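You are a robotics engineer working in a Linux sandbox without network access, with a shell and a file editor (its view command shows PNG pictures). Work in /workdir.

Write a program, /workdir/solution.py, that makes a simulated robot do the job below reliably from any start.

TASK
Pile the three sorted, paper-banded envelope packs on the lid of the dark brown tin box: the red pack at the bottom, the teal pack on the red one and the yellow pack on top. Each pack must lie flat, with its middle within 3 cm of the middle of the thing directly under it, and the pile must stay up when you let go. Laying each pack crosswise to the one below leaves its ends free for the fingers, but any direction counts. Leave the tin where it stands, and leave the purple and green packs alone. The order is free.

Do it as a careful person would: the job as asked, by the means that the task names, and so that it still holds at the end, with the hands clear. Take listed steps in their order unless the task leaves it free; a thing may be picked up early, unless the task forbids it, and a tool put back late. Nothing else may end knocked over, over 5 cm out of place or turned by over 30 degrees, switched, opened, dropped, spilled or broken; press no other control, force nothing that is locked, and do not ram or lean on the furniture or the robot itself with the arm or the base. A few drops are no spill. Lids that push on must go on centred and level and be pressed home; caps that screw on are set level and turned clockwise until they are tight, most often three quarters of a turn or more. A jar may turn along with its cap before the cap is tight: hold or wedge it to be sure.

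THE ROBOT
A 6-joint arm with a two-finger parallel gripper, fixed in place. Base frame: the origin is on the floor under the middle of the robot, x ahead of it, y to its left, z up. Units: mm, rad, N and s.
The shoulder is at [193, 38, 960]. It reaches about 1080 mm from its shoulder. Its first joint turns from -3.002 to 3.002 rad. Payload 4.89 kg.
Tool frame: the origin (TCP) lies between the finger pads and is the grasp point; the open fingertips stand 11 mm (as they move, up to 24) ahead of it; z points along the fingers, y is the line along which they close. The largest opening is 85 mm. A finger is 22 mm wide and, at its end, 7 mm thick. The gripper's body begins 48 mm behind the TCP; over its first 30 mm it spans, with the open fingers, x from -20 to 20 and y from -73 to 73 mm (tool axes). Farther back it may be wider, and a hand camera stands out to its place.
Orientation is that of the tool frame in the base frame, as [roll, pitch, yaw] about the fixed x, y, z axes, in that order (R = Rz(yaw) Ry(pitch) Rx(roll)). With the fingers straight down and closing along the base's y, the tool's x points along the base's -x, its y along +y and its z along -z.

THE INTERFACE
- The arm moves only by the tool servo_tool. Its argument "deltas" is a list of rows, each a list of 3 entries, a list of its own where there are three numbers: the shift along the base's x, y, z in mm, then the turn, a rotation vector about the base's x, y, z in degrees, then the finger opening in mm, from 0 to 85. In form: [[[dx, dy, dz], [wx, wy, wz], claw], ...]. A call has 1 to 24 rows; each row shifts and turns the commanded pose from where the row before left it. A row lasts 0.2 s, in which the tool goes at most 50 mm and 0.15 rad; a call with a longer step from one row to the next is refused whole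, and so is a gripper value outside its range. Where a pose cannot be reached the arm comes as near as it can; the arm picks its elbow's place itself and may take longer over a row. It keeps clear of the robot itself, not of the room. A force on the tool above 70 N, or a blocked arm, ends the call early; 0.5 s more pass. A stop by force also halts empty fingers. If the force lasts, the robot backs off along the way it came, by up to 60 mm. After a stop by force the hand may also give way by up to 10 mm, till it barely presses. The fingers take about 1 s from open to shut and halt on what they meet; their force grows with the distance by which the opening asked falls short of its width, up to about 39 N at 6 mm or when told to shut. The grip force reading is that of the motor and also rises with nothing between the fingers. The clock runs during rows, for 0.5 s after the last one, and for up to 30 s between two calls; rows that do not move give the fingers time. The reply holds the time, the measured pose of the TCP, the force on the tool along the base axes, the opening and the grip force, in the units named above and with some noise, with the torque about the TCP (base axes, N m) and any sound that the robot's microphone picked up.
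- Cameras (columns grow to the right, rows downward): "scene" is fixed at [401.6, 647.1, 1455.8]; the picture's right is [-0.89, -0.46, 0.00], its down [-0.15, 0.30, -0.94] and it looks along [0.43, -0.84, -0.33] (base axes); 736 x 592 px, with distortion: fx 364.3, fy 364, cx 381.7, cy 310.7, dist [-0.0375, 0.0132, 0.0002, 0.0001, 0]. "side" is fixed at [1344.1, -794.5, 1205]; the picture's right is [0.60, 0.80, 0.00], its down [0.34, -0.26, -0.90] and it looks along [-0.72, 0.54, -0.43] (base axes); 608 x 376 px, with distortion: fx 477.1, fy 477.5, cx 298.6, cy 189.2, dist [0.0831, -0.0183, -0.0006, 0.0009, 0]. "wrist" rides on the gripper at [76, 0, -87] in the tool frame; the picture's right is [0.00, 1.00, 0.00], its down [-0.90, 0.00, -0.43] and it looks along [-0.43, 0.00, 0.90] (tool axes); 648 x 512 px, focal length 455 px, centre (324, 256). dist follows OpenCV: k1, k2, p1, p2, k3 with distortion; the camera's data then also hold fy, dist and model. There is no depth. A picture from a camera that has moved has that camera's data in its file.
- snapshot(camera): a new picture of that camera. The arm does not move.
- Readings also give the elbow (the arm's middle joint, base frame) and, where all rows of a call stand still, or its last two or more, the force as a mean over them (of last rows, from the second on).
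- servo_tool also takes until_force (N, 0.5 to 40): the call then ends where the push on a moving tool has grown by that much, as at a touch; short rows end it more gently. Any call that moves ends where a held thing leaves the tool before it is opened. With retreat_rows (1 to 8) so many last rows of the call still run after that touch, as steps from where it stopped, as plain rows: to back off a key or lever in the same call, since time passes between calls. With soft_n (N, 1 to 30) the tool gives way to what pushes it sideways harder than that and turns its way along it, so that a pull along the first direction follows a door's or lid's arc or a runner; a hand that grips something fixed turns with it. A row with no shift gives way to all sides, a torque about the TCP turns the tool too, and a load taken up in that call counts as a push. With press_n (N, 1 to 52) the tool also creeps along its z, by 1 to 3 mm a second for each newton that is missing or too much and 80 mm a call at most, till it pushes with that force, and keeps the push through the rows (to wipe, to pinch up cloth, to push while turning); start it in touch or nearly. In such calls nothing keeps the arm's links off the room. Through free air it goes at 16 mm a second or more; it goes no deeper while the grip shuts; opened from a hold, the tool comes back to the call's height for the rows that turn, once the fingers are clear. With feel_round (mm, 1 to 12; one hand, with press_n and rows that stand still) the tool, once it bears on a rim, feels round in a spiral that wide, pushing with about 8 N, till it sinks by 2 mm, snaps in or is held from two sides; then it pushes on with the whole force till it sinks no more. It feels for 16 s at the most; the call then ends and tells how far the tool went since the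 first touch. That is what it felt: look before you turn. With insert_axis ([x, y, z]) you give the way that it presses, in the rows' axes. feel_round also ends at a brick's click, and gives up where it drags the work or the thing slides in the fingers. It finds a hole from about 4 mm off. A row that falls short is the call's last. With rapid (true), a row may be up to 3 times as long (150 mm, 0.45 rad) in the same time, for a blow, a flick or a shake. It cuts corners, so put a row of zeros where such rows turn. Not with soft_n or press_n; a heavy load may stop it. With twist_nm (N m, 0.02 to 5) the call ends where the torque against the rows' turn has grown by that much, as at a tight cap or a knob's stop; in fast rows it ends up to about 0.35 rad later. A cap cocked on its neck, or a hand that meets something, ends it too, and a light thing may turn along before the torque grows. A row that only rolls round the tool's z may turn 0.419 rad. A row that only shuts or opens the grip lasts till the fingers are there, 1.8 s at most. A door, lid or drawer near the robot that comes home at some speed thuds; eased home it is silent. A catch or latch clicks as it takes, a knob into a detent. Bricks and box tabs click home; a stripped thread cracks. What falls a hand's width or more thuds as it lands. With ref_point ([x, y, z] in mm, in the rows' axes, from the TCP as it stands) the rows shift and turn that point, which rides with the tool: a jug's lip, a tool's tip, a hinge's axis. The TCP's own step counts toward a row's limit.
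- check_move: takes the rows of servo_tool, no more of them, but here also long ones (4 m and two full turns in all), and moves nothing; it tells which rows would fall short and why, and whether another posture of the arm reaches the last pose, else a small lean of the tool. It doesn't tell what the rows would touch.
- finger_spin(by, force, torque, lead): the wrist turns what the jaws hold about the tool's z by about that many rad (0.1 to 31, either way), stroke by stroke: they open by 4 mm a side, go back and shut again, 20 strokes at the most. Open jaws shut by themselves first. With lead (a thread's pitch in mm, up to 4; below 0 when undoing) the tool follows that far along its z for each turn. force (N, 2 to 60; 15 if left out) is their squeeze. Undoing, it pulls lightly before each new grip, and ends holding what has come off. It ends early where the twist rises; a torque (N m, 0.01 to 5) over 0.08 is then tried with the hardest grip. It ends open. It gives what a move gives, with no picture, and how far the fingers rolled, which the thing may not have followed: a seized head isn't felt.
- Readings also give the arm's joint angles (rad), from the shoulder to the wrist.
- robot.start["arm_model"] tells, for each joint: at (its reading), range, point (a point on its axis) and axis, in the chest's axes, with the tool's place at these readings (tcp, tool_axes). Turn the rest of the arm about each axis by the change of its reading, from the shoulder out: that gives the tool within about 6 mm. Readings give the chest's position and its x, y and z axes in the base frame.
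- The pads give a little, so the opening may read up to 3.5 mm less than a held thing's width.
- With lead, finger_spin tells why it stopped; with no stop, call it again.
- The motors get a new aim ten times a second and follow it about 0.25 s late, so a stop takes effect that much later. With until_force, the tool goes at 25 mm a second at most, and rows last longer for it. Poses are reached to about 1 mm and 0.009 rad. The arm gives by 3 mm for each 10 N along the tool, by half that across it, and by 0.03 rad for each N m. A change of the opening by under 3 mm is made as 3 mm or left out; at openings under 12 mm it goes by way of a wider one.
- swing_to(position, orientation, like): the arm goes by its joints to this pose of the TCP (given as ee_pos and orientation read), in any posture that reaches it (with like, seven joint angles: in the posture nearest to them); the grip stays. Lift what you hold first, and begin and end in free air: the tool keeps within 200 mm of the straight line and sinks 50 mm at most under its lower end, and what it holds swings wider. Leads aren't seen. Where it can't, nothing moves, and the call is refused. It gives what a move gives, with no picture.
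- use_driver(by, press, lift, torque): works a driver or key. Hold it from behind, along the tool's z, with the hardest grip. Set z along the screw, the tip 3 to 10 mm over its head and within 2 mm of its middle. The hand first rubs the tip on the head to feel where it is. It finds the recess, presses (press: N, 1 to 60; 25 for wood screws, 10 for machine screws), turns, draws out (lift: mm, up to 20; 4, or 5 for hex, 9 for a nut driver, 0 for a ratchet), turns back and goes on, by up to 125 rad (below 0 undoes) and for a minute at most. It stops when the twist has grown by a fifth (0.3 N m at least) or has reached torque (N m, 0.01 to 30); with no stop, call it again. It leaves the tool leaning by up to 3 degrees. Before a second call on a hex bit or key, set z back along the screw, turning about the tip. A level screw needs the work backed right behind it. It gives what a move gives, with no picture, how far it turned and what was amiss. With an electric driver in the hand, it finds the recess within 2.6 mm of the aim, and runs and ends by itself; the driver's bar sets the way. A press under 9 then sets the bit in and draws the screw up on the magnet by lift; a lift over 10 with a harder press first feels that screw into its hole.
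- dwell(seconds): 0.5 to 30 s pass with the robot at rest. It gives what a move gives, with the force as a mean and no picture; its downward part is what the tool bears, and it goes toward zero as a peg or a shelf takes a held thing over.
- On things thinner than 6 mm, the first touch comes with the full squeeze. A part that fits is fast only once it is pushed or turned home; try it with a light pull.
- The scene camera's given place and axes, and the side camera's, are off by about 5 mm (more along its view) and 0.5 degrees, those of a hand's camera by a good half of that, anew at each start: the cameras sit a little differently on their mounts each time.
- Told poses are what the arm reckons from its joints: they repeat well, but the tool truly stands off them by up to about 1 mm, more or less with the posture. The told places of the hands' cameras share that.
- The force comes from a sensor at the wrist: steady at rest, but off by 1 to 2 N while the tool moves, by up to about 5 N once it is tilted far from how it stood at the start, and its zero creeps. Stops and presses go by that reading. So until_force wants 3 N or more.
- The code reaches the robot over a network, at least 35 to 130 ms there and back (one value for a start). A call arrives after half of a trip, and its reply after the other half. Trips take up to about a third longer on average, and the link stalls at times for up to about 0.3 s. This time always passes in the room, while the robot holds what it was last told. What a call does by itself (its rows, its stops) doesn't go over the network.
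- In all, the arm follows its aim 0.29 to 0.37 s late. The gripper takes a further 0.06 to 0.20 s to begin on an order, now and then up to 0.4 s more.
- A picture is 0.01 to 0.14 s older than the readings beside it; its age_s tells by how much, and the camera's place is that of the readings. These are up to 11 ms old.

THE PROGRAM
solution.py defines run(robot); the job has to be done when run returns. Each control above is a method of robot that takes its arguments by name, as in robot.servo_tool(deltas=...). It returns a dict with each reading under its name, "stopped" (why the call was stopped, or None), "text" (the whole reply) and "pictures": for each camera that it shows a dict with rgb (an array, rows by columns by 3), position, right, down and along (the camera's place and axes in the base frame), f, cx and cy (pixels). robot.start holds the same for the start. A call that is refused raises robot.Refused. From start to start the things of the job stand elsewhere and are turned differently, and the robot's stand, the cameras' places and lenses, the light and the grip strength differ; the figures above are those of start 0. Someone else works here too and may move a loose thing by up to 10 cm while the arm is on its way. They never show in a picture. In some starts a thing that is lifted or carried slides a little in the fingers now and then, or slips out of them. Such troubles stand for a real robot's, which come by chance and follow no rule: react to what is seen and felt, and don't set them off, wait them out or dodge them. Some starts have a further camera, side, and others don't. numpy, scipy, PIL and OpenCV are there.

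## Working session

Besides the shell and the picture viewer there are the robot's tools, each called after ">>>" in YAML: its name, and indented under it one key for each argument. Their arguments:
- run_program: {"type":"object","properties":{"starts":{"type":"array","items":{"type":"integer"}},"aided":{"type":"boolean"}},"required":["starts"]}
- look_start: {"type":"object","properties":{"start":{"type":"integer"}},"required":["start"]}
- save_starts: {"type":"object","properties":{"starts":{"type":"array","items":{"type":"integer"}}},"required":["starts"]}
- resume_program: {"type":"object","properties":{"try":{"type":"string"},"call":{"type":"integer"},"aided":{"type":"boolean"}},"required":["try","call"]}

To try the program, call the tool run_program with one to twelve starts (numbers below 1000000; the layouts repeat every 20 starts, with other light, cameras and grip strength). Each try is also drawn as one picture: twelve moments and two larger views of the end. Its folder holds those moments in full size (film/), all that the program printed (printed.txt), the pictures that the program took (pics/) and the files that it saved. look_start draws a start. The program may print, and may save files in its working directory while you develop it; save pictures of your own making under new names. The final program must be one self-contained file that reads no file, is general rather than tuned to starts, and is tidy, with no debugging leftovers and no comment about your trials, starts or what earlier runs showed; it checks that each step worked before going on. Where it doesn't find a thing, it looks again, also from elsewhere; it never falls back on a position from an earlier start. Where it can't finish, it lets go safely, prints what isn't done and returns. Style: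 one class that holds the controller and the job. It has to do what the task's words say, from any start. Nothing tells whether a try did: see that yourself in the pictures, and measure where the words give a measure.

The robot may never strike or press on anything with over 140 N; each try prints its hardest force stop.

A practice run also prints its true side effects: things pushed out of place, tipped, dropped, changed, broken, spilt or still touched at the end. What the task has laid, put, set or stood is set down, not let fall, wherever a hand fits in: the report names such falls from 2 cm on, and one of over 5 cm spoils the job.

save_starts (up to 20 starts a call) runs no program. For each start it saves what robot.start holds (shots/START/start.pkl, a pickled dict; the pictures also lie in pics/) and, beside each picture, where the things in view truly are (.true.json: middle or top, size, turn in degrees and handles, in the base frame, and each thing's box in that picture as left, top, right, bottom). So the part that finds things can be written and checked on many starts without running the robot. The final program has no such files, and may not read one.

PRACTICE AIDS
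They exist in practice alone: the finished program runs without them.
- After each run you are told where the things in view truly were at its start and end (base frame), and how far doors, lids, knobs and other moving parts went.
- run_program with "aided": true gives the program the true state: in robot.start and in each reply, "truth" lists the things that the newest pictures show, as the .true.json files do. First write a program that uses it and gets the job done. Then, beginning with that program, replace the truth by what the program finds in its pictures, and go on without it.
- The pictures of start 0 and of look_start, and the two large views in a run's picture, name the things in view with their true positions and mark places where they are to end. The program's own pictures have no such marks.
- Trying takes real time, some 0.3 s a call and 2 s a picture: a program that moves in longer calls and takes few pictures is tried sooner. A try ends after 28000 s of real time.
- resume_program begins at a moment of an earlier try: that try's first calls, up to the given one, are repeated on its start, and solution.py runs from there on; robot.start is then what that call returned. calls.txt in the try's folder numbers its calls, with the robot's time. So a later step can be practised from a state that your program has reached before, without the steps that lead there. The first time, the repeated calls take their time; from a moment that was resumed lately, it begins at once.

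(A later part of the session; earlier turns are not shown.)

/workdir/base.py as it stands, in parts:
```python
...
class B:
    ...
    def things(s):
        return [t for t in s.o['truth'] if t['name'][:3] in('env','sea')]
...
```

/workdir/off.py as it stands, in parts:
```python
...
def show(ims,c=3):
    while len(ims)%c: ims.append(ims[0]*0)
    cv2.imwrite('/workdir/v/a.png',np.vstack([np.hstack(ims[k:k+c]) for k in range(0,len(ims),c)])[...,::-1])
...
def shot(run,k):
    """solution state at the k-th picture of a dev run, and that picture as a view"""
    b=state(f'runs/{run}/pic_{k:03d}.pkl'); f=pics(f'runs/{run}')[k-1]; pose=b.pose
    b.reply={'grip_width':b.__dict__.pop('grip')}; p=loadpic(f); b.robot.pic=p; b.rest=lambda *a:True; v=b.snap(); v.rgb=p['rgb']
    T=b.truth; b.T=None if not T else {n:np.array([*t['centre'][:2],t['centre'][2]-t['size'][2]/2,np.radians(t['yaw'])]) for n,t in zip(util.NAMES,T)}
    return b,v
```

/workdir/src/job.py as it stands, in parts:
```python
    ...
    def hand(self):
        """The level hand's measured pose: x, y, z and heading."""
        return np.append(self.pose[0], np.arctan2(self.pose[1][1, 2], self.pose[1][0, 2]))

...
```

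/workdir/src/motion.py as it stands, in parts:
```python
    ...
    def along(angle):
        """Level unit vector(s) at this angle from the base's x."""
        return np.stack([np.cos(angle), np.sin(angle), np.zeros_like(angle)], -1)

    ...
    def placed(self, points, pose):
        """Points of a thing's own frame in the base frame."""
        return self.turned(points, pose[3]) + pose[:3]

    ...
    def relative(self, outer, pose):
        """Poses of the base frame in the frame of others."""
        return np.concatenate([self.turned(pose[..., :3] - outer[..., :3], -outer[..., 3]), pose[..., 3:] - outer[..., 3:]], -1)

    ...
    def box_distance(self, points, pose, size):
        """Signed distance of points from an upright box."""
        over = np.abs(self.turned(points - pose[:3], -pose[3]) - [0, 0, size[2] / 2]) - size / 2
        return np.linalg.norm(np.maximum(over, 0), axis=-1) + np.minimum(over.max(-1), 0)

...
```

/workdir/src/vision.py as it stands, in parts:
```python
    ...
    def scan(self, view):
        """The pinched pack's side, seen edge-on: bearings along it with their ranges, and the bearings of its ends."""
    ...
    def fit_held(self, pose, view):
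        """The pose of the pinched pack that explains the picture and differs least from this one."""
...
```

```bash
cd /workdir; cat src/look.py src/plan.py
```

```text
    # ------------------------------------------------------------------- looking

    @staticmethod
    def require(condition, trouble):
        if not condition:
            raise RuntimeError(trouble)

    def locate(self, name, views, guesses):
        """Find a thing in these pictures, near one of the guesses or else anywhere; False if it is not in them."""
        heights = {self.table} | {self.top(other) for other in self.others(name) if name != "tin"}
        searched = ((self.search(name, views, height), 30) for height in sorted(heights))
        for guess, least in itertools.chain(((guess, 18) for guess in guesses), searched):
            pose, share, count = self.fit(name, guess, views)
            if share > (0.55 if name == "tin" else 0.65) and count >= least:
                self.things[name] = pose
                return True
        return False

    def lookouts(self, attempt):
        """Postures from which the whole front of the table is in view; they differ from one attempt to the next."""
        scatter = np.random.default_rng(attempt).uniform(-1, 1, (len(self.LOOKOUTS), 4)) * min(attempt, 1)
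        for x, y, z, roll in self.LOOKOUTS + scatter * [15, 40, 15, 12]:
            points = np.array([[x, y, z - drop] for drop in (0, 25, 50)])
            joints = self.inverse(points, self.frame(0.0, 0.0, np.radians(roll)), self.UPRIGHT)
            yield from joints[np.isfinite(joints[:, 0])][:1]

    def orient(self, views):
        """From the first pictures: white, the table, and the camera's place on its mount."""
        self.balance(views)
        self.require(self.find_edge(views), "the table's edge was not found")
        for name in ("tin",) + self.ORDER:
            pose, share, _ = self.fit(name, self.search(name, views, self.table), views)
            if share > 0.25:
                self.things[name] = pose
        self.require(len(self.things) > 1, "the tin and the packs were not found")
        self.calibrate(views)

    def survey(self, attempt):
        """Look the whole table over and find everything anew."""
        self.opening = 85.0
        views = [self.snap() for joints in self.lookouts(attempt) if self.travel(joints)]
        self.require(len(views) > 2, "the arm could not get a view of the table")
        if not self.mount.any():
            self.orient(views)
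        self.require(self.find_edge(views), "the table's edge was not found")
        self.find_basket(views)
        before = dict(self.things)
        for name in sorted(self.ORDER, key=lambda pack: -before[pack][2] if pack in before else -np.inf) + ["tin"]:
            guesses, covered = [], False
            if name in before:
                guesses.append(before[name])
                for cover, pose in self.others(name).items():
                    if abs(pose[2] - self.top(name)) < 4:
                        covered = True
                        if cover in before and np.linalg.norm(pose[:2] - before[cover][:2]) > 20:
                            guesses.append(self.compose(pose, self.relative(before[cover], before[name])))
            if not self.locate(name, views, guesses):
                self.things.pop(name, None)
                if covered:
                    self.things[name] = guesses[-1]
            elif covered and np.linalg.norm(self.things[name][:3] - before[name][:3]) < 8:
                self.things[name] = before[name]  # It was measured better while it lay open.
        self.find_clutter(views)

    def viewpoints(self, name):
        """Postures from which a thing is seen whole from above, the handiest first."""
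        target = np.append(self.things[name][:2], self.top(name))
        grid = np.radians(list(itertools.product((-35, 0, 35), (0, 15, 30, 45), range(-180, 180, 45))))
        axes = self.frame(self.outward(target) + grid[:, 0], grid[:, 1], grid[:, 2])
        sight = axes @ [-0.3, 0.0, 0.954]
        joints = self.inverse(target - 340 * sight - axes @ self.LENS, axes, np.sign(self.joints[4]))
        cost = np.abs(joints - self.joints).max(1) + 8 * (1 + sight[:, 2])
        usable = self.clearance(joints, self.opening) > 30
        return joints[usable][np.argsort(cost[usable])]

    def look(self, name):
        """Measure a thing from above, from several sides if need be."""
        tried = []
        for joints in self.viewpoints(name):
            if len(tried) < 3 and all(np.abs(joints - other).max() > 0.7 for other in tried):
                tried.append(joints)
                if self.travel(joints):
                    pose, share, count = self.fit(name, self.things[name], [self.snap()])
                    if share > 0.65 and count >= 28:
                        self.things[name] = pose
                        return
        raise RuntimeError(f"{self.called(name)} is no longer where it was")

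    def glimpse(self, name, expected, view):
        """The pose of a pack right in front of the camera, or None if it is not about where it is expected."""
        pose, share, count = self.fit(name, expected, [view], reach=22.0, any_height=True)
        return pose if share > 0.6 and count >= 18 and abs(pose[2] - expected[2]) < 12 else None

    # ------------------------------------------------------------------ planning

    def level_joints(self, hands, back=0.0, up=0.0):
        """Joint angles for rows of level hand poses [x, y, z, heading], drawn back and raised by so much."""
        points = hands[..., :3] - back * self.along(hands[..., 3]) + up * self.UP
        joints = self.inverse(points, self.level(hands[..., 3]), self.LEVEL)
        # With the last joint turned the other way, the forearm would be under the hand.
        return np.where(joints[..., 5:] > 0, joints, np.nan)

    def pinches(self, name, pose):
        """The level hand poses that can pinch an overhanging pack, and what speaks against each."""
        x, y, heading = (a.ravel() for a in np.meshgrid(np.arange(-52, 53, 3.25), np.arange(-34.5, 35, 3.45),
                                                        np.radians(np.arange(-75, 41, 7.5))))
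        depth = np.minimum(self.PACK[0] / 2 - np.abs(x), self.PACK[1] / 2 - np.abs(y))
        tips = self.placed(np.stack([x, y, np.full(x.shape, self.PACK[2] / 2)], -1), pose)
        hands = np.column_stack([tips - self.tip(self.PACK[2]) * self.along(heading), heading])
        keep = (depth < 28) & (self.inland(tips) < -12)
        hands, depth = hands[keep], depth[keep]
        keep = self.clearance(self.level_joints(hands), self.PACK[2], {name: pose}, pads=False) > 2
        hands, depth = hands[keep], depth[keep]
        ways = [self.level_joints(hands, back, up) for back, up in ((0, 0), (self.STAND_OFF, 0), (self.STAND_OFF, 80), (0, 80))]
        gap = np.min([self.clearance(joints, self.REACHING, self.others(name)) for joints in ways], axis=0)
        bend = np.abs(np.array(ways)[..., 4]).min(0)
        cost = 1.2 * np.maximum(26 - depth, 0) + np.maximum(18 - gap, 0) + 15 * np.maximum(0.6 - bend, 0)
        return hands[gap > 8], cost[gap > 8]

    def plan_laying(self, name, support, holds, headings, costs, finger_gap=FINGER_GAP):
        """Of these ways to hold a pack, the best one to lay it on the support: cost, its number and the hand's pose."""
        place, size = self.things[support], self.size(support)
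        number, heading = (a.ravel() for a in np.meshgrid(np.arange(len(holds)), np.radians(np.arange(-90, 46, 5))))
        finger = np.array([[self.tip(self.PACK[2]) - back, s * wide, 0] for back, wide in ((0, 11), (45, 15)) for s in (-1, 1)])
        corners = self.turned(finger - holds[number, None, :3], heading[:, None])
        sides = self.along(place[3] + np.arange(4) * np.pi / 2)
        shifts = np.maximum(size[[0, 1, 0, 1]] / 2 + finger_gap - (corners @ sides.T).min(1), 0)
        offset = shifts.min(1)
        centres = place[:3] + size[2] * self.UP + offset[:, None] * sides[shifts.argmin(1)]
        hands = np.column_stack([centres - self.turned(holds[number, :3], heading), heading])
        cost = costs[number] + 0.4 * offset + np.maximum(offset - 11, 0) + 2 * np.abs(heading - headings[number])
        if name != self.ORDER[-1]:  # The next pack is laid best over a long side that faces the arm.
            facing = np.abs(np.sin(heading + holds[number, 3] - self.outward(place) + np.radians(5)))
            cost += 17 * self.ramp(facing, 0.7, 0.35)
        best = np.flatnonzero((offset < self.ALLOWED + 8) & np.isfinite(self.level_joints(hands)[:, 0]))
        best = best[np.argsort(cost[best])[:1500]]
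        ways = [self.level_joints(hands[best], back, up) for back, up in ((0, 0), (self.STAND_OFF, 0), (0, self.HOVER), (self.STAND_OFF, 90))]
        gap = np.min([self.clearance(joints, self.RELEASING, self.others(name), load=False) for joints in ways], axis=0)
        bend = np.abs(np.array(ways)[..., 4]).min(0)
        cost = np.where(gap > 2.5, cost[best] + np.maximum(8 - gap, 0) + 15 * np.maximum(0.6 - bend, 0), np.inf)
        if not np.isfinite(cost).any():
            return np.inf, None, None
        return cost.min(), number[best[cost.argmin()]], hands[best[cost.argmin()]]

    def plan_transfer(self, name, pose, support):
        """The best pinch of a pack in this pose for laying it on the support: its cost and the hand's pose."""
        hands, costs = self.pinches(name, pose)
        cost, number, _ = self.plan_laying(name, support, self.relative(hands, pose), hands[:, 3], costs)
        return cost, None if number is None else hands[number]

    def tracks(self, name, things):
        """For each place along the table's edge, the best free track of two legs that a pack can slide there on."""
        pose, cells = self.things[name], self.cells(self.table + 8)
        gaps = [self.CELL * cv2.distanceTransform(1 - self.clutter, cv2.DIST_L2, 5)]
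        gaps += [self.box_distance(cells, place, self.size(other)) for other, place in things.items()]
        footprint = (self.stencil(self.PACK, pose[3])[1] <= 0).astype(np.uint8)
        room = cv2.erode(np.min(gaps, axis=0).astype(np.float32), footprint)

        offset, heading = self.edge
        inset = np.clip(np.abs(self.along(pose[3] - heading)) @ self.PACK / 2 - 46, 16, 30)
        along_edge = self.along(heading + np.pi / 2)[:2]
        stations = (offset + inset) * self.along(heading)[:2] + (pose[:2] @ along_edge + np.arange(-700, 701, 25))[:, None] * along_edge
        bends = pose[:2] + np.array(list(itertools.product(range(-360, 41, 40), range(-320, 321, 40))))
        bends = np.vstack([pose[:2], bends[self.inland(bends) > inset + 40]])
        shares = np.linspace(0, 1, 25)[:, None]
        first = pose[:2] + shares * (bends - pose[:2])[:, None]
        second = bends[:, None, None] + shares * (stations - bends[:, None])[:, :, None]
        points = np.concatenate([np.broadcast_to(first[:, None], second.shape), second], 2).reshape(-1, 50, 2)
        gap = np.nan_to_num(self.sample(room, ((points - cells[0, 0, :2]) / self.CELL)[..., ::-1]), nan=-50)
        steps = np.linalg.norm(np.diff(points, axis=1, prepend=points[:, :1]), axis=-1)
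        free = (gap >= np.minimum(gap[:, :1] - 3 + 0.06 * steps.cumsum(1), 10)).all(1)
        cost = np.where(free, (steps * (1 + np.maximum(35 - gap, 0) / 8)).sum(1) / 40, np.inf).reshape(len(bends), -1)
        tracks = [(cost[bend, i], np.array([pose[:2], bends[bend], stations[i]])) for i, bend in enumerate(cost.argmin(0))]
        return sorted((track for track in tracks if np.isfinite(track[0])), key=lambda track: track[0])

    def stances(self, spot, opening):
        """Tool axes with the fingers more or less down, and the grasp points that put their lowest edge on a spot."""
        outward = np.degrees(self.outward(spot))
        stances = [(heading, 0, 0) for heading in range(-180, 180, 30)]
        stances += [(outward + turn, tilt, roll) for turn in range(-80, 81, 20)
                    for tilt, roll in ((15, 0), (15, 180), (30, 0), (28, 180), (40, 0))]
        axes = self.frame(*np.radians(stances).T)
        return spot - self.tip(opening) * axes[..., 2] + 11 * np.sign(np.round(axes[:, 2:, 0], 3)) * axes[..., 0], axes

    def best_stance(self, name, points, axes, cost, shifts, opening, least_gap):
        """Of these tool poses, the best one for working on a pack through these shifts, or None."""
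        joints = self.inverse(points[:, None] + shifts, axes[:, None], self.UPRIGHT)
        gap = self.clearance(joints.reshape(-1, 6), opening, self.others(name)).reshape(joints.shape[:2])
        usable = (gap.min(1) > least_gap) & (np.abs(np.diff(joints, axis=1)).max((1, 2)) < 1.0)
        if not usable.any():
            return None
        cost = cost + 6 * np.arccos(np.minimum(-axes[:, 2, 2], 1)) + np.maximum(14 - gap, 0).mean(1)
        cost += np.abs(joints[:, 0, 5]) / 3 + 10 * np.maximum(0.7 - joints[:, 0, 2], 0)
        best = np.argmin(np.where(usable, cost, np.inf))
        return points[best], axes[best]

    def plan_press(self, name, track):
        """How to press on a pack all along a track: the grasp point at the touch and the tool's axes, or None."""
        pose = self.things[name]
        points, axes = self.stances(np.append(pose[:2], self.top(name)), self.PRESSING)
        aside = np.repeat(list(itertools.product((-15, 0, 20), (-14, 0, 14), (0,))), len(points), axis=0)
        points, axes = np.tile(points, (9, 1)) + aside, np.tile(axes, (9, 1, 1))
        tips = pose[:3] + aside[:, None] + np.array([[-1], [1]]) * (self.PRESSING / 2 + 4) * axes[:, None, :, 1]
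        keep = (np.abs(self.turned(tips - pose[:3], -pose[3])) < self.PACK / 2 - [10, 10, 0]).all((1, 2))
        keep &= (self.inland(tips[..., :2] + track[-1] - track[0]) > 12).all(1)
        shifts = np.vstack([np.linspace(a, b, 8) for a, b in zip(track, track[1:])]) - track[0]
        shifts = np.vstack([[(0, 0, 110), (0, 0, 55)], np.pad(shifts, ((0, 0), (0, 1))), [(*shifts[-1], 60)]])
        return self.best_stance(name, points[keep], axes[keep], np.linalg.norm(aside[keep], axis=1) / 6, shifts, self.PRESSING, 9)

    def plan_slide(self, name, appraise):
        """The cheapest way to slide a pack to the edge, given what each place there costs: track and press, or None."""
        best, plan = np.inf, None
        for cost, track in self.tracks(name, self.others(name)):
            if cost + 8 >= best:
                break
            cost += appraise(np.append(track[-1], self.things[name][2:]))
            if cost < best and (press := self.plan_press(name, track)):
                best, plan = cost, (track, *press)
        return plan
```

```bash
cd /workdir; cat src/job.py src/dev.py off.py
```

```text
    # ------------------------------------------------------------------- the job

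    @staticmethod
    def called(name):
        return "the tin" if name == "tin" else f"the {name} pack"

    def touch(self, height, reach):
        """Feel downward for a surface that the hand should meet at this height; False if there is none in reach."""
        point = self.aim[0] * [1, 1, 0]
        if not self.line(point + (height + reach) * self.UP, until_force=5):
            return True
        self.rest()
        self.unloaded = self.force[2]
        return not self.line(point + (height - 0.7 * reach) * self.UP, step=reach / 14, until_force=4.5)

    def drag(self, goal):
        """Move the pressing fingers to a place, keeping their pressure even."""
        start = self.aim[0][:2]
        for point in np.linspace(start, goal, int(np.linalg.norm(goal - start) / 60) + 2)[1:]:
            height = self.aim[0][2] + np.clip((self.force[2] - self.unloaded - 5.5) / 4, -2.5, 2.5)
            self.require(self.line(np.append(point, height), step=12), "the hand was stopped while sliding a pack")

    def follow_pack(self, name, expected):
        """Note where the pack under the hand is now."""
        pose = self.glimpse(name, np.append(expected, self.things[name][2:]), self.snap())
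        self.require(pose is not None, f"{self.called(name)} is not under the fingers")
        self.things[name] = np.array([*pose[:2], self.things[name][2], pose[3]])

    def learn_height(self, error):
        """Correct the table's height, which the pictures cannot tell from the camera's place along the fingers."""
        self.table += error
        self.mount[:3] -= error * np.array([0.0, -0.43, 0.9])
        self.things = {name: pose + [0, 0, error, 0] for name, pose in self.things.items()}
        self.table_felt = True

    def slide(self, name, track, point, axes):
        """Press on a pack and slide it along a track until it overhangs the table's edge."""
        self.opening = self.PRESSING
        above = point + 110 * self.UP
        self.require(self.travel(self.inverse(above, axes, self.UPRIGHT)[0]) and self.settle(above, axes),
                     f"the arm could not get over {self.called(name)}")
        touched = self.touch(point[2], 8.0 if self.table_felt else 14.0)
        error = self.pose[0][2] - point[2]
        self.require(touched and error < 25, f"{self.called(name)} was not felt where it was seen")
        self.follow_pack(name, track[0])
        self.require(np.linalg.norm(self.things[name][:2] - track[0]) < 10, f"{self.called(name)} has been moved")
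        if not self.table_felt and error < 12:
            self.learn_height(error)
        self.line(self.aim[0] - 2 * self.UP)
        last_leg = track[2] - track[1]
        short = track[2] - last_leg * min(1.0, 30 / max(np.linalg.norm(last_leg), 1.0))
        for goal in (track[1], short, track[2]):
            if np.linalg.norm(goal - self.things[name][:2]) > 4:
                self.drag(self.aim[0][:2] + goal - self.things[name][:2])
                self.follow_pack(name, goal)
        self.line(self.aim[0] + 60 * self.UP)

    def bring_to_edge(self, name, support):
        """Slide a pack to the handiest place at the edge; False if another had to be slid out of its way instead."""
        plan = self.plan_slide(name, lambda pose: self.plan_transfer(name, pose, support)[0])
        if plan:
            self.slide(name, *plan)
            return True
        for other in self.ORDER[self.ORDER.index(name) + 1:]:
            tracks = self.tracks(name, {n: pose for n, pose in self.others(name).items() if n != other})
            if other in self.things and tracks:
                lane = tracks[0][1][1:, 1]
                plan = self.plan_slide(other, lambda pose: 0 if np.abs(pose[1] - lane).min() > 220 else np.inf)
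                if plan:
                    self.slide(other, *plan)
                    return False
        raise RuntimeError(f"there is no free way to slide {self.called(name)} to the table's edge")

    def hand(self):
        """The level hand's measured pose: x, y, z and heading."""
        return np.append(self.pose[0], np.arctan2(self.pose[1][1, 2], self.pose[1][0, 2]))

    def go_level(self, hand, back=0.0, up=0.0):
        """Take the level hand through free air to a pose, drawn back and raised by so much."""
        return self.travel(self.level_joints(hand, back, up)[0]) and self.settle(
            hand[:3] - back * self.along(hand[3]) + up * self.UP, self.level(hand[3]))

    def gripping(self):
        return self.PACK[2] - 5 < self.reply["grip_width"] < self.PACK[2] + 3

    def take(self, hold):
        """Count a pack that lies like this in the level hand as part of the hand."""
        rim = self.placed(self.outline(self.PACK) + self.PACK[2] / 2 * self.UP, hold)
        self.held = np.column_stack([rim @ self.level(0.0), np.full(len(rim), self.PACK[2] / 2)])

    def seen_hold(self, name, expected, view):
        """How the camera sees the pack lie in the hand."""
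        self.require(self.gripping(), f"{self.called(name)} is not in the fingers")
        return self.relative(self.hand(), self.fit_held(self.compose(self.hand(), expected), view))

    def pinch(self, name, hand):
        """Pinch an overhanging pack. Gives its pose in the hand, as it is and as the camera sees it."""
        self.opening = self.REACHING
        self.require(self.go_level(hand, self.STAND_OFF), f"the arm could not get in front of {self.called(name)}")
        self.require(self.line(hand[:3], step=5, until_force=5), f"the fingers met something at {self.called(name)}")
        self.grip(0.0)
        hold = self.relative(self.hand(), self.things[name])
        hold[2] = -self.PACK[2] / 2
        seen = self.seen_hold(name, hold, self.snap())
        self.require(np.linalg.norm(seen[:2] - hold[:2]) < 12, f"{self.called(name)} has been moved")
        self.take(hold)
        self.origin = hand
        del self.things[name]
        return hold, seen

    def lift(self, height):
        """Raise the pinched pack to a height, and take it in over the table as far as there is room."""
        rise = np.linspace(15, height - self.origin[2], 12)[:, None]
        for reach in (70, 45, 20, 0):
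            way = self.origin + rise * np.append(self.UP, 0) + np.minimum(rise - 15, reach) * np.append(self.along(self.edge[1]), 0)
            if self.clearance(self.level_joints(way), self.PACK[2]).min() > 7:
                break
        self.line(way[0, :3], step=5)
        self.follow(way[1:, :3], self.level(way[1:, 3]))

    def let_go(self):
        """Open the level hand a little, draw it back and raise it."""
        self.held = None
        self.grip(max(self.opening, self.RELEASING))
        self.rest(2)
        self.line(self.aim[0] - self.STAND_OFF * self.aim[1][:, 2], step=8)
        self.line(self.aim[0] + 90 * self.UP)

    def lay(self, name, support, hold, seen):
        """Carry the pinched pack to the pile and set it down on the support."""
        self.lift(self.top(support) + self.PACK[2] / 2 + self.HOVER)
        finger_gap = self.FINGER_GAP
        for _ in range(5):
            self.require(self.gripping(), f"{self.called(name)} is not in the fingers")
            hand = self.plan_laying(name, support, hold[None], self.hand()[3:], np.zeros(1), finger_gap)[2]
            self.require(hand is not None, f"{self.called(name)} cannot be laid as it is held")
            self.require(self.go_level(hand, up=self.HOVER), "the arm could not get over the pile")
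            view = self.snap()
            slid = self.seen_hold(name, seen, view) - seen
            place, share, _ = self.fit(support, self.things[support], [view])
            self.require(share > 0.3 and np.linalg.norm(place[:2] - self.things[support][:2]) < 20,
                         f"{self.called(support)} has been moved")
            if np.linalg.norm(slid[:2]) > 5:
                hold, seen = hold + slid, seen + slid
                self.take(hold)
                continue
            touched = self.touch(hand[2], 10.0)
            self.require(self.gripping(), f"{self.called(name)} is not in the fingers")
            self.require(touched, f"{self.called(support)} was not felt under {self.called(name)}")
            if self.pose[0][2] < hand[2] + 4:
                self.things[name] = self.compose(hand, hold)
                self.let_go()
                return
            # The lower finger has come down on the support.
            finger_gap += 4
            self.line(hand[:3] + self.HOVER * self.UP, step=15)
        raise RuntimeError(f"{self.called(name)} did not come to lie on {self.called(support)}")

    def nudge(self, name, support):
        """Push a pack by its side toward the middle of its support; False if the hand cannot get there."""
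        pose = self.things[name]
        middle = self.relative(pose, self.things[support])[:2]
        side = np.argmax(np.abs(middle))
        way = self.turned(np.sign(middle[side]) * np.eye(3)[side], pose[3])
        points, axes = self.stances(pose[:3] + 6 * self.UP - (self.PACK[side] / 2 + 10) * way, 0.0)
        shifts = np.array([70 * self.UP - 20 * way, -20 * way, abs(middle[side]) * way])
        plan = self.best_stance(name, points, axes, 4 * np.abs(axes[..., 0] @ way), shifts, 0.0, 3)
        if plan:
            (above, beside, end), axes = plan[0] + shifts, plan[1]
            self.opening = 0.0
            self.require(self.travel(self.inverse(above, axes, self.UPRIGHT)[0]) and self.settle(above, axes)
                         and self.line(beside, until_force=4) and self.line(end, step=3, until_force=5),
                         f"the hand was stopped while putting {self.called(name)} right")
            self.line(end - 10 * way)
            self.line(self.aim[0] + 70 * self.UP)
        return bool(plan)

    def back_off(self):
        """After trouble: lay back what the hand holds, and get the hand clear."""
        if self.held is not None and self.gripping():
            self.line(self.aim[0] + 25 * self.UP)
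            if self.go_level(self.origin, up=70):
                self.touch(self.origin[2], 10.0)
                self.let_go()
        elif self.held is None and abs(self.pose[1][2, 2]) < 0.2:
            self.let_go()
        else:
            self.held = None
            self.line(np.append(self.aim[0][:2], max(self.aim[0][2], self.table + 220)))

    def pile(self):
        """What lies in the pile in the right order, from the tin up."""
        pile = ["tin"] if "tin" in self.things else []
        for name in self.ORDER:
            if not pile or name not in self.things or abs(self.things[name][2] - self.top(pile[-1])) > 4:
                break
            pile.append(name)
        return pile

    def offset(self, name, support):
        return np.linalg.norm(self.things[name][:2] - self.things[support][:2])

    def advance(self):
        """Check the top of the pile and take the next step; True if the pile stands finished."""
        pile = self.pile()
        self.require(pile, "the tin was not found")
        support = pile[-1]
        self.look(support)
        if len(pile) > 1:
            if self.offset(support, pile[-2]) > self.UNTIDY and self.nudge(support, pile[-2]):
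                return False
            self.require(self.offset(support, pile[-2]) < self.ALLOWED, f"{self.called(support)} lies too far off the middle")
        if len(pile) > len(self.ORDER):
            return True
        name = self.ORDER[len(pile) - 1]
        self.require(name in self.things, f"{self.called(name)} was not found")
        if self.bring_to_edge(name, support):
            hand = self.plan_transfer(name, self.things[name], support)[1]
            self.require(hand is not None, f"{self.called(name)} cannot be pinched where it lies")
            self.lay(name, support, *self.pinch(name, hand))
        return False

    def report(self):
        """Print, for each pack, how it lies or that it is not in its place."""
        pile = self.pile()
        for name, support in zip(self.ORDER, ("tin",) + self.ORDER):
            if name not in pile:
                print(f"Not done: {self.called(name)} is not on {self.called(support)}.")
            else:
                offset = self.offset(name, support)
                print(f"{'Done' if offset < self.ALLOWED else 'Not done'}: {self.called(name)} lies "
                      f"{offset:.0f} mm from the middle of {self.called(support)}.")

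    def run(self):
        """Look, take one step, and look again, until the pile stands."""
        for attempt in range(self.ROUNDS):
            try:
                self.survey(attempt)
                if self.advance():
                    break
            except (RuntimeError, self.robot.Refused) as trouble:
                print(f"Looking again: {trouble}.")
                with contextlib.suppress(self.robot.Refused):
                    self.back_off()
        self.report()


def run(robot):
    PackPiler(robot).run()


# ---- development logging (not part of the final program)
import pickle, time, traceback
np.set_printoptions(precision=1, suppress=True, linewidth=200)
LOG = open("log.txt", "w")
def say(*a):
    print(*a, file=LOG, flush=True)
def fmt(a):
    if isinstance(a, np.ndarray):
        if a.shape == (4,): return "[%.1f %.1f %.1f %.1fd]" % (*a[:3], np.degrees(a[3]))
        if a.shape == (3, 3): return "R"
        if a.shape == (6,): return "q" + str(np.round(a, 2).tolist())
        return str(a).replace("\n", "") if a.size < 10 else "arr"
    if isinstance(a, (tuple, list)): return "(" + ", ".join(fmt(x) for x in a[:5]) + ")"
    if isinstance(a, SimpleNamespace): return "v%s" % getattr(a, "num", "")
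    if isinstance(a, float): return "%.2f" % a
    return str(a)[:40] if not callable(a) else "f"
class Spy:
    def __init__(s, robot): s.r = robot; s.start = robot.start; s.Refused = robot.Refused; s.n = 0; s.shots = 0; s.truth = None
    def __getattr__(s, name):
        def call(**k):
            s.n += 1
            r = getattr(s.r, name)(**k)
            if name == "snapshot":
                s.shots += 1
                if r.get("truth"):
                    t = r["truth"]; t = t["things"] if isinstance(t, dict) else t
                    s.truth = [x for x in t if x["name"][:3] in ("env", "sea")]
                    say("      #%d pic%d truth" % (s.n, s.shots), " | ".join("%s %s y%.0f t%.0f" % (x["name"][:3], np.array(x["centre"]).astype(int), x["yaw"], x["tilt"]) for x in s.truth))
                else: say("      #%d pic%d" % (s.n, s.shots))
            else:
                say("      #%d %s t%.1f n%d pos%s F%s w%.1f %s %s" % (s.n, name[:5], r["time"], len(k.get("deltas", [])), np.array(r["ee_pos"]), np.array(r["ft_force"]), r["grip_width"], r["stopped"] or "", " ".join(l for l in r["text"].splitlines() if "ound" in l or "thud" in l)[:100]))
            return r
        return call
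def wrap(name):
    f = getattr(PackPiler, name)
    def g(self, *a, **k):
        big = name in ("survey", "slide", "pinch", "lay", "back_off", "look", "nudge", "bring_to_edge")
        if big:
            say(">>", name, *map(fmt, a))
            st = {k: v for k, v in self.__dict__.items() if k not in ("robot", "reply")}
            pickle.dump(st, open("state_%03d_%s.pkl" % (self.robot.n, name), "wb"))
        t = time.process_time()
        r = f(self, *a, **k)
        say("  <", name, *map(fmt, a), "->", fmt(r), "cpu %.1f" % (time.process_time() - t))
        if name == "survey":
            say("   things", {n: fmt(p) for n, p in self.things.items()}, "edge", fmt(self.edge), "table %.1f" % self.table, "basket", self.basket, "mount", np.round(self.mount, 3).tolist())
        return r
    setattr(PackPiler, name, g)
for n in "survey slide pinch lay back_off look nudge bring_to_edge fit touch plan_slide seen_hold learn_height travel".split():
    if hasattr(PackPiler, n): wrap(n)
_snap = PackPiler.snap
def snap(self):
    v = _snap(self); v.num = self.robot.shots
    st = {k: x for k, x in self.__dict__.items() if k not in ("robot", "reply", "clutter")}; st["grip"] = self.reply["grip_width"]; st["truth"] = self.robot.truth
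    pickle.dump(st, open("pic_%03d.pkl" % v.num, "wb"))
    return v
PackPiler.snap = snap
TROUBLES = []
_req = PackPiler.require
def req(c, t):
    if not c:
        say("!!", t); TROUBLES.append(t)
        if len(TROUBLES) > 3: raise KeyboardInterrupt
    _req(c, t)
PackPiler.require = staticmethod(req)
def run(robot):
    b = PackPiler(Spy(robot))
    try: b.run()
    except KeyboardInterrupt: print("DEV ABORT", TROUBLES[-1])
    print("time", b.reply["time"], "calls", b.robot.n, "pics", b.robot.shots)
import util,numpy as np,cv2,time,types
from util import loadpic,pics,truth,load
from scipy.spatial.transform import Rotation
def make(start,parts=('head','motion','vision')):
    ns={}; exec(compile(''.join(open(f'/workdir/src/{p}.py').read() for p in parts),'sol','exec'),ns)
    class Rb:
        def snapshot(self,camera): return {'pictures':{'wrist':self.pic}}
    r=Rb(); r.start=load(start%20); return ns['PackPiler'](r)
CAM=np.array([[0,1,0],[-0.9029,0,-0.4298],[-0.4298,0,0.9029]])
def view(b,f,g=85.):
    p=loadpic(f); A=np.array([p['right'],p['down'],p['along']]); R=A.T@CAM
    b.pose=(p['position']-R@b.LENS,R); b.reply={'grip_width':g}; b.robot.pic=p
    b.rest=lambda *a:True; v=b.snap(); v.rgb=p['rgb']; return v
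def draw(b,v,n,p,crop=True,reach=3.):
    m=cv2.resize(np.ascontiguousarray((255*(v.rgb/255.)**.7).astype('u1')),None,fx=2,fy=2,interpolation=cv2.INTER_CUBIC)
    t=b.trace(n,p,v,reach)
    if t is None: return cv2.resize(m,(520,520))
    P=b.project(v,b.placed(t.points,p))[0]
    for a,c,f in zip(P,t.pixels,t.found):
        cv2.circle(m,tuple((2*a+.5).round().astype(int)),2,(0,255,0) if f else (255,0,0),-1)
        if f: cv2.circle(m,tuple((2*c+.5).round().astype(int)),1,(255,0,255),-1)
    if not crop: return m
    c=(P.min(0)+P.max(0)).astype(int); h=int(np.ptp(P,axis=0).max())+40
    return cv2.resize(cv2.getRectSubPix(m,(2*h,2*h),tuple(map(float,c))),(520,520),interpolation=cv2.INTER_AREA)
def show(ims,c=3):
    while len(ims)%c: ims.append(ims[0]*0)
    cv2.imwrite('/workdir/v/a.png',np.vstack([np.hstack(ims[k:k+c]) for k in range(0,len(ims),c)])[...,::-1])
def ready(s,parts=('head','motion','vision')):
    b=make(s,parts); fs=pics(f'runs/009_start{s}'); V=[view(b,f) for f in fs[:5]]; b.balance(V); b.find_edge(V)
    b.things=truth(s); b.calibrate(V); return b,fs,V
import pickle
ALL=('head','motion','vision','look','plan','job')
def state(f,s=0):
    b=make(s,ALL); st=pickle.load(open(f,'rb')); b.__dict__.update(st); return b
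def shot(run,k):
    """solution state at the k-th picture of a dev run, and that picture as a view"""
    b=state(f'runs/{run}/pic_{k:03d}.pkl'); f=pics(f'runs/{run}')[k-1]; pose=b.pose
    b.reply={'grip_width':b.__dict__.pop('grip')}; p=loadpic(f); b.robot.pic=p; b.rest=lambda *a:True; v=b.snap(); v.rgb=p['rgb']
    T=b.truth; b.T=None if not T else {n:np.array([*t['centre'][:2],t['centre'][2]-t['size'][2]/2,np.radians(t['yaw'])]) for n,t in zip(util.NAMES,T)}
    return b,v
```

```bash
cd /workdir; cat util.py t13.py t14.py t16.py; ls runs; ls runs/014_start7 | head -30; ls runs/014_start7/pics | head; nproc; free -g
```

```text
import cv2,numpy as np,pickle,json
def proj(p,P):
    d=np.asarray(P,float)-np.asarray(p['position'])
    z=d@np.asarray(p['along']); x=d@np.asarray(p['right'])/z; y=d@np.asarray(p['down'])/z
    r2=x*x+y*y
    ok=z>1
    if 'dist' in p and p['dist'] is not None:
        k1,k2,p1,p2,k3=p['dist']; s=1+k1*r2+k2*r2**2+k3*r2**3
        x,y=x*s+2*p1*x*y+p2*(r2+2*x*x), y*s+p1*(r2+2*y*y)+2*p2*x*y
        ok&=r2<3
    u=p['f']*x+p['cx']; v=p.get('fy',p['f'])*y+p['cy']
    return np.where(ok,u,-1e4),np.where(ok,v,-1e4)
def top(p,z,x0=500,x1=1300,y0=-900,y1=600,s=2):
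    X,Y=np.meshgrid(np.arange(x1,x0,-s),np.arange(y1,y0,-s),indexing='ij')
    u,v=proj(p,np.stack([X,Y,np.full(X.shape,z)],-1))
    return cv2.remap(p['rgb'],u.astype('f4'),v.astype('f4'),cv2.INTER_CUBIC)
def load(i): return pickle.load(open(f'/workdir/shots/{i}/start.pkl','rb'))
def loadpic(f):
    p=json.load(open(f.replace('.png','.json'))); p['rgb']=cv2.imread(f)[...,::-1].copy(); 
    for k in('position','right','down','along'): p[k]=np.array(p[k])
    return p
import glob,ast,re
NAMES=['red','tin','teal','yellow']
def truth(start):
    T=json.load(open(f'/workdir/shots/{start%20}/pics/000_scene.true.json'))['things']
    T=[t for t in T if t['name'][:3] in('env','sea')]
    return {n:np.array(t['centre'][:2]+[735,np.radians(t['yaw'])]) for n,t in zip(NAMES,T)}
def pics(d): return [f for f in sorted(glob.glob(d+'/pics/*wrist.png')) if '/000_' not in f]
from off import *
import sys
ims=[]
for run,k,n in eval(sys.argv[1]):
    b,v=shot(run,k); m=draw(b,v,n,b.T[n],crop=False,reach=eval(sys.argv[2]) if len(sys.argv)>2 else 5.)
    t=b.tint(v,n); t=cv2.resize(np.dstack([np.nan_to_num(t,nan=.3)*255,np.nan_to_num(t)*255,np.nan_to_num(t)*255]).astype('u1'),None,fx=2,fy=2)
    ims.append(cv2.resize(np.hstack([m[:,300:1000],t[:,500:800]]),None,fx=.6,fy=.6,interpolation=cv2.INTER_AREA))
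show(ims)
from off import *
import re,glob
def inhand(runs):
    out=[]
    for run in runs:
        L=open(f'runs/{run}/log.txt').read().splitlines()
        for i,l in enumerate(L):
            m=re.search(r'pic(\d+) ',l)
            if m and re.search(r'w1[3-7]\.',L[i-1]):
                n=[re.search(r'>> (pinch|lay) (\w+)',x) for x in L[:i]]; n=[x for x in n if x][-1].group(2)
                out.append((run,int(m.group(1)),n))
    return out
if __name__=='__main__':
    ims=[]
    S=inhand(['012_start0','012_start1','012_start2']); print(S)
    for run,k,n in S:
        b,v=shot(run,k); col=np.log(cv2.GaussianBlur(v.rgb.astype('f4'),(0,0),.8)+6)
        h=b.hand(); th=np.arange(-0.1,1.0,0.002); s=np.arange(-0.14,0.14,0.002)
        D=b.along(h[3]+th)[:,None]+s[:,None]*b.UP
        im=b.sample(col,b.project(v,v.lens+1000*D)[0])
        g=cv2.blur(np.nan_to_num(im),(1,7)); gx=np.linalg.norm(g[:,3:]-g[:,:-3],axis=-1)
        core=np.nan_to_num(im[:,62:78].mean(1)); gy=np.linalg.norm(core[4:]-core[:-4],axis=-1)
        pl=np.zeros((len(th),40,3),'u1')
        for i,x in enumerate(gy): pl[i+2,:int(min(x*100,39))]=255
        pl[:,15]=(255,0,0)
        ims.append(np.hstack([(255*((np.exp(np.nan_to_num(im))-6).clip(0)/255)**.6).clip(0,255).astype('u1'),np.dstack([(gx*600).clip(0,255)]*3).astype('u1'),pl]))
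    show(ims[18:],4)
from t14 import *
import sys
np.set_printoptions(precision=1,suppress=True,linewidth=250)
for run,k,n in inhand(sys.argv[1:]):
    b,v=shot(run,k); T=b.T[n]; h=b.hand(); out=[]
    be,r,e=b.scan(v)
    for d in ((0,0,0),(10,0,0),(0,10,0),(0,-10,0),(0,0,.15),(0,40,0),(0,-40,0),(-30,0,0)):
        g=b.compose(h+[*b.turned([d[0],d[1],0],h[3]),d[2]],b.relative(h,T)); p=b.fit_held(g,v); x=b.relative(h,p)-b.relative(h,T); out.append('(%3.0f%4.0f%4.0f)'%(x[0],x[1],np.degrees(x[3])))
    print(run[4:],k,n[0],len(be),len(e),*out)
002_start0
003_start0
004_start0
005_start0
006_start0
007_start0
008_start0
009_start21
009_start23
009_start26
009_start27
009_start31
009_start34
010_start0
011_start0
012_start0
012_start1
012_start2
013_start0
013_start1
013_start2
013_start3
013_start4
013_start5
014_start10
014_start11
014_start12
014_start13
014_start14
014_start15
014_start16
014_start4
014_start6
014_start7
014_start8
014_start9
calls.txt
film
film.png
log.txt
pic_001.pkl
pic_002.pkl
pic_003.pkl
pic_004.pkl
pic_005.pkl
pic_006.pkl
pic_007.pkl
pic_008.pkl
pic_009.pkl
pic_010.pkl
pic_011.pkl
pic_012.pkl
pic_013.pkl
pic_014.pkl
pic_015.pkl
pic_016.pkl
pic_017.pkl
pic_018.pkl
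pic_019.pkl
pic_020.pkl
pic_021.pkl
pic_022.pkl
pic_023.pkl
pic_024.pkl
pic_025.pkl
pic_026.pkl
000_scene.json
000_scene.png
000_side.json
000_side.png
000_wrist.json
000_wrist.png
003_wrist.json
003_wrist.png
007_wrist.json
007_wrist.png
2
               total        used        free      shared  buff/cache   available
Mem:               3           0           3           0           0           3
Swap:              0           0           0
```

```bash
cd /workdir; cat > t18.py <<'E'
from off import *
import sys
ims=[]
for run,k in eval(sys.argv[1]):
    b,v=shot(run,k)
    m=np.ascontiguousarray((255*(v.rgb/255.)**.6).astype('u1'))
    ims.append(m)
show(ims,2)
E
python3 t18.py "[('014_start7',33),('014_start8',32),('014_start12',10),('014_start16',11)]"
```

```text
(no output)
```

View /workdir/v/a.png

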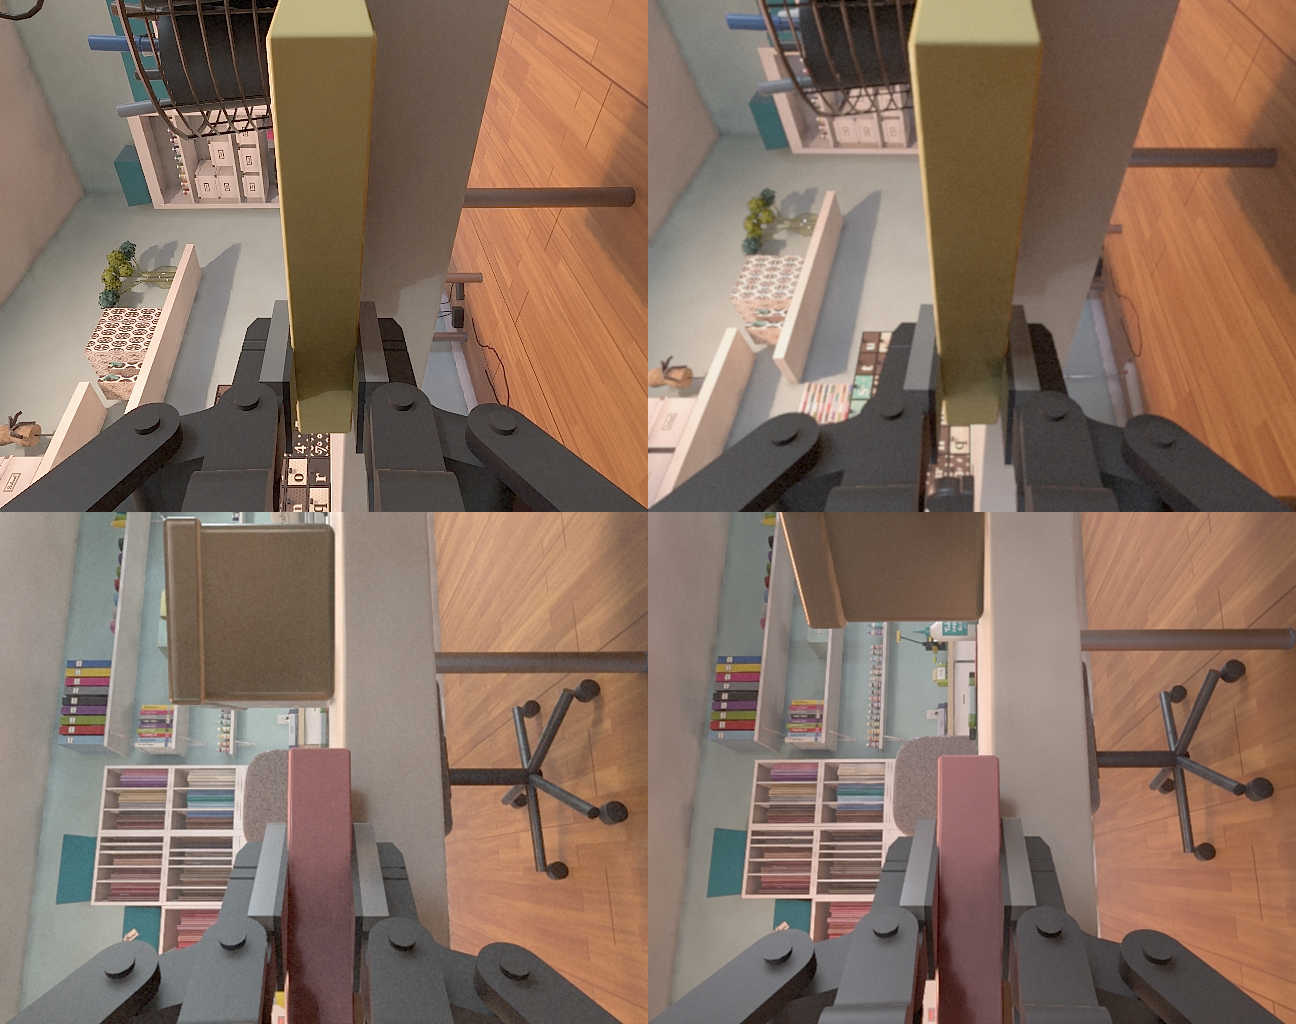

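```bash
cd /workdir; cat > t19.py <<'E'
from off import *
import sys
np.set_printoptions(precision=1,suppress=True,linewidth=250)
for run,k,n in [('014_start7',33,'yellow'),('014_start8',32,'yellow'),('014_start12',10,'red'),('014_start16',11,'red')]:
    b,v=shot(run,k); T=b.T[n]; be,r,e=b.scan(v)
    marks=np.array([(x,y,0) for x in (-146,-38,38,146) for y in (-111,111)])/2
    M=b.placed(marks,T)-v.lens
    print(run,k,'ends',np.degrees(e),'marks',[(round(np.degrees(np.arctan2(m[1],m[0])),1),round(np.hypot(*m[:2]))) for m in M])
    side=v.lens+r[:,None]*b.along(be)
    print(np.degrees(be)[::3]); print(r[::3]); print(b.box_distance(side,T-[0,0,100,0],b.PACK+[0,0,200])[::3])
    print(b.relative(b.hand(),T), b.relative(b.hand(),b.things[n]), b.relative(b.hand(),b.fit_held(b.things[n],v)))
E
python3 t19.py
```

```text
014_start7 33 ends [14.8 57.2] marks [(np.float64(12.7), 67), (np.float64(62.6), 142), (np.float64(7.0), 120), (np.float64(46.5), 173), (np.float64(5.3), 158), (np.float64(38.6), 201), (np.float64(4.0), 212), (np.float64(30.8), 246)]
[16.2 18.9 21.7 24.4 27.2 29.9 32.7 35.4 38.2 40.9 43.7 46.4 49.2 51.9 54.7]
[143.8 146.8 150.   73.4  75.   75.   80.2  82.1  81.2  88.5  89.6  94.5 104.5 106.2 111.3]
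[-25.3 -32.9 -40.7  -1.6  -1.5   0.2  -2.3  -1.7   1.4  -1.6   0.4   0.   -3.2  -0.3   0.8]
[ 65.1 -44.5  -8.1  -0.3] [ 65.9 -46.7  -8.3  -0.3] [ 67.  -17.6  -8.3  -0.1]
014_start8 32 ends [23.1 68.1] marks [(np.float64(22.9), 58), (np.float64(68.2), 144), (np.float64(11.9), 110), (np.float64(51.2), 171), (np.float64(8.8), 147), (np.float64(42.6), 197), (np.float64(6.5), 201), (np.float64(33.8), 240)]
[24.5 27.2 30.  32.7 35.5 38.2 41.  43.7 46.5 49.2 52.  54.7 57.5 60.2 63.  65.7]
[690.  690.  140.8 143.8 150.  156.8 160.5 168.3 176.9 186.5  84.1  88.5  97.2 103.  109.5 132.7]
[454.8 452.4 -47.8 -55.1 -46.5 -36.5 -28.3 -17.2  -5.3   7.7   1.6   2.3   1.2   2.3   3.7  -1.1]
[ 59.5 -52.6  -7.8  -0.4] [ 59.3 -52.1  -7.9  -0.4] [ 46.  -68.1  -7.9  -0.5]
014_start12 10 ends [-14.4] marks [(np.float64(-15.1), 120), (np.float64(34.7), 140), (np.float64(-10.4), 172), (np.float64(25.2), 187), (np.float64(-8.5), 210), (np.float64(21.1), 222), (np.float64(-6.8), 263), (np.float64(17.0), 273)]
[-13.1 -10.3  -7.6  -4.8  -2.1   0.7   3.4   6.2   8.9  11.7  14.4]
[119.  116.9 115.  116.9 113.1 121.1 121.1 132.7 125.5 153.3 215.6]
[ -0.4   0.4   1.5  -1.    2.5  -5.5  -5.3 -16.4  -8.4 -34.7 -26.1]
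[47.5 57.4 -7.5  0.7] [46.5 56.4 -7.6  0.7] [60.1 51.  -7.6  0.5]
014_start16 11 ends [-13.7] marks [(np.float64(-14.4), 119), (np.float64(35.8), 139), (np.float64(-9.6), 171), (np.float64(26.3), 186), (np.float64(-7.7), 209), (np.float64(22.1), 221), (np.float64(-5.9), 262), (np.float64(18.0), 272)]
[-12.3  -9.6  -6.8  -4.1  -1.3   1.4   4.2   6.9   9.7  12.4  15.2]
[116.9 119.  116.9 116.9 115.  123.2 125.5 123.2 146.8 172.5 230. ]
[  0.7  -2.4  -1.3  -1.9  -0.4  -8.7 -10.7  -8.  -30.6 -45.3 -23.2]
[44.2 59.5 -7.5  0.7] [44.3 59.2 -7.8  0.6] [66.4 48.9 -7.8  0.4]
```

```bash
cd /workdir; python3 t13.py "[('014_start12',28,'tin'),('014_start16',36,'tin'),('014_start14',7,'red')]" 14.; grep -n "fit tin\|fit red\|fit teal" runs/014_start12/log.txt | tail -4;  grep -n "things\|learn" runs/014_start14/log.txt | head; grep -h "< fit" runs/014_start14/log.txt | head -12
```

```text
281:  < fit tin [750.0 -355.4 734.9 -17.5d] (v29, v30, v31, v32, v33) -> ([750.6 -355.7 734.9 -17.8d], 0.88, 126) cpu 0.0
289:  < fit tin [750.6 -355.7 734.9 -17.8d] (v34) -> ([750.0 -355.5 734.9 -17.5d], 1.00, 48) cpu 0.0
303:  < fit red [627.4 -145.1 734.9 0.1d] (v35) -> ([625.6 -144.5 732.5 0.3d], 0.99, 79) cpu 0.0
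330:  < fit tin [750.0 -355.5 734.9 -17.5d] (v37) -> ([777.6 -361.7 734.9 -17.5d], 0.89, 16) cpu 0.0
31:   things {'tin': '[776.7 -158.4 742.5 24.2d]', 'red': '[663.1 -4.2 742.5 0.2d]', 'teal': '[704.5 -315.3 742.5 0.4d]', 'yellow': '[851.9 102.6 742.5 0.5d]'} edge (550.01, 0.00) table 742.5 basket [944. 272.] mount [3.937, 3.025, 0.604, -0.001, 0.002, -0.004]
82:   things {'tin': '[776.9 -158.2 742.5 24.3d]', 'red': '[663.0 -4.3 742.5 0.2d]', 'teal': '[704.7 -315.3 742.5 0.4d]', 'yellow': '[851.8 102.8 742.5 0.7d]'} edge (549.92, 0.00) table 742.5 basket [944. 276.] mount [3.937, 3.025, 0.604, -0.001, 0.002, -0.004]
143:   things {'tin': '[776.8 -158.3 742.5 24.1d]', 'red': '[662.9 -4.4 742.5 0.2d]', 'teal': '[704.8 -315.6 742.5 0.4d]', 'yellow': '[851.8 102.5 742.5 0.4d]'} edge (550.44, 0.00) table 742.5 basket [944. 276.] mount [3.937, 3.025, 0.604, -0.001, 0.002, -0.004]
194:   things {'tin': '[776.9 -158.5 742.5 24.2d]', 'red': '[663.1 -4.3 742.5 0.3d]', 'teal': '[704.5 -315.4 742.5 0.3d]', 'yellow': '[852.0 102.7 742.5 0.6d]'} edge (549.98, 0.00) table 742.5 basket [944. 276.] mount [3.937, 3.025, 0.604, -0.001, 0.002, -0.004]
  < fit tin [780.0 -164.0 735.0 22.5d] (v1, v2, v3, v4, v5) -> ([780.1 -162.1 735.0 24.1d], 0.46, 64) cpu 0.1
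  < fit red [664.0 -8.0 735.0 0.0d] (v1, v2, v3, v4, v5) -> ([661.5 -7.7 735.0 0.0d], 0.73, 210) cpu 0.1
  < fit teal [704.0 -316.0 735.0 0.0d] (v1, v2, v3, v4, v5) -> ([702.3 -316.6 735.0 0.7d], 0.67, 194) cpu 0.1
  < fit yellow [856.0 100.0 735.0 0.0d] (v1, v2, v3, v4, v5) -> ([852.6 98.9 735.0 0.2d], 0.61, 140) cpu 0.0
  < fit red [663.1 -4.2 742.5 0.2d] (v1, v2, v3, v4, v5) -> ([663.1 -4.2 742.5 0.2d], 0.98, 281) cpu 0.0
  < fit teal [704.6 -315.4 742.5 0.3d] (v1, v2, v3, v4, v5) -> ([704.5 -315.3 742.5 0.4d], 1.00, 288) cpu 0.0
  < fit yellow [851.9 102.7 742.5 0.6d] (v1, v2, v3, v4, v5) -> ([851.9 102.6 742.5 0.5d], 0.99, 227) cpu 0.0
  < fit tin [776.6 -158.3 742.5 24.3d] (v1, v2, v3, v4, v5) -> ([776.7 -158.4 742.5 24.2d], 0.85, 115) cpu 0.0
  < fit tin [776.7 -158.4 742.5 24.2d] (v6) -> ([774.4 -157.2 742.5 24.2d], 0.75, 36) cpu 0.0
  < fit red [663.1 -4.2 742.5 0.2d] (v7) -> ([662.3 -3.1 742.6 0.1d], 0.57, 46) cpu 0.0
  < fit red [663.1 -4.2 742.5 0.2d] (v8, v9, v10, v11, v12) -> ([663.0 -4.3 742.5 0.2d], 0.98, 282) cpu 0.2
  < fit teal [704.5 -315.3 742.5 0.4d] (v8, v9, v10, v11, v12) -> ([704.7 -315.3 742.5 0.4d], 1.00, 287) cpu 0.2
```

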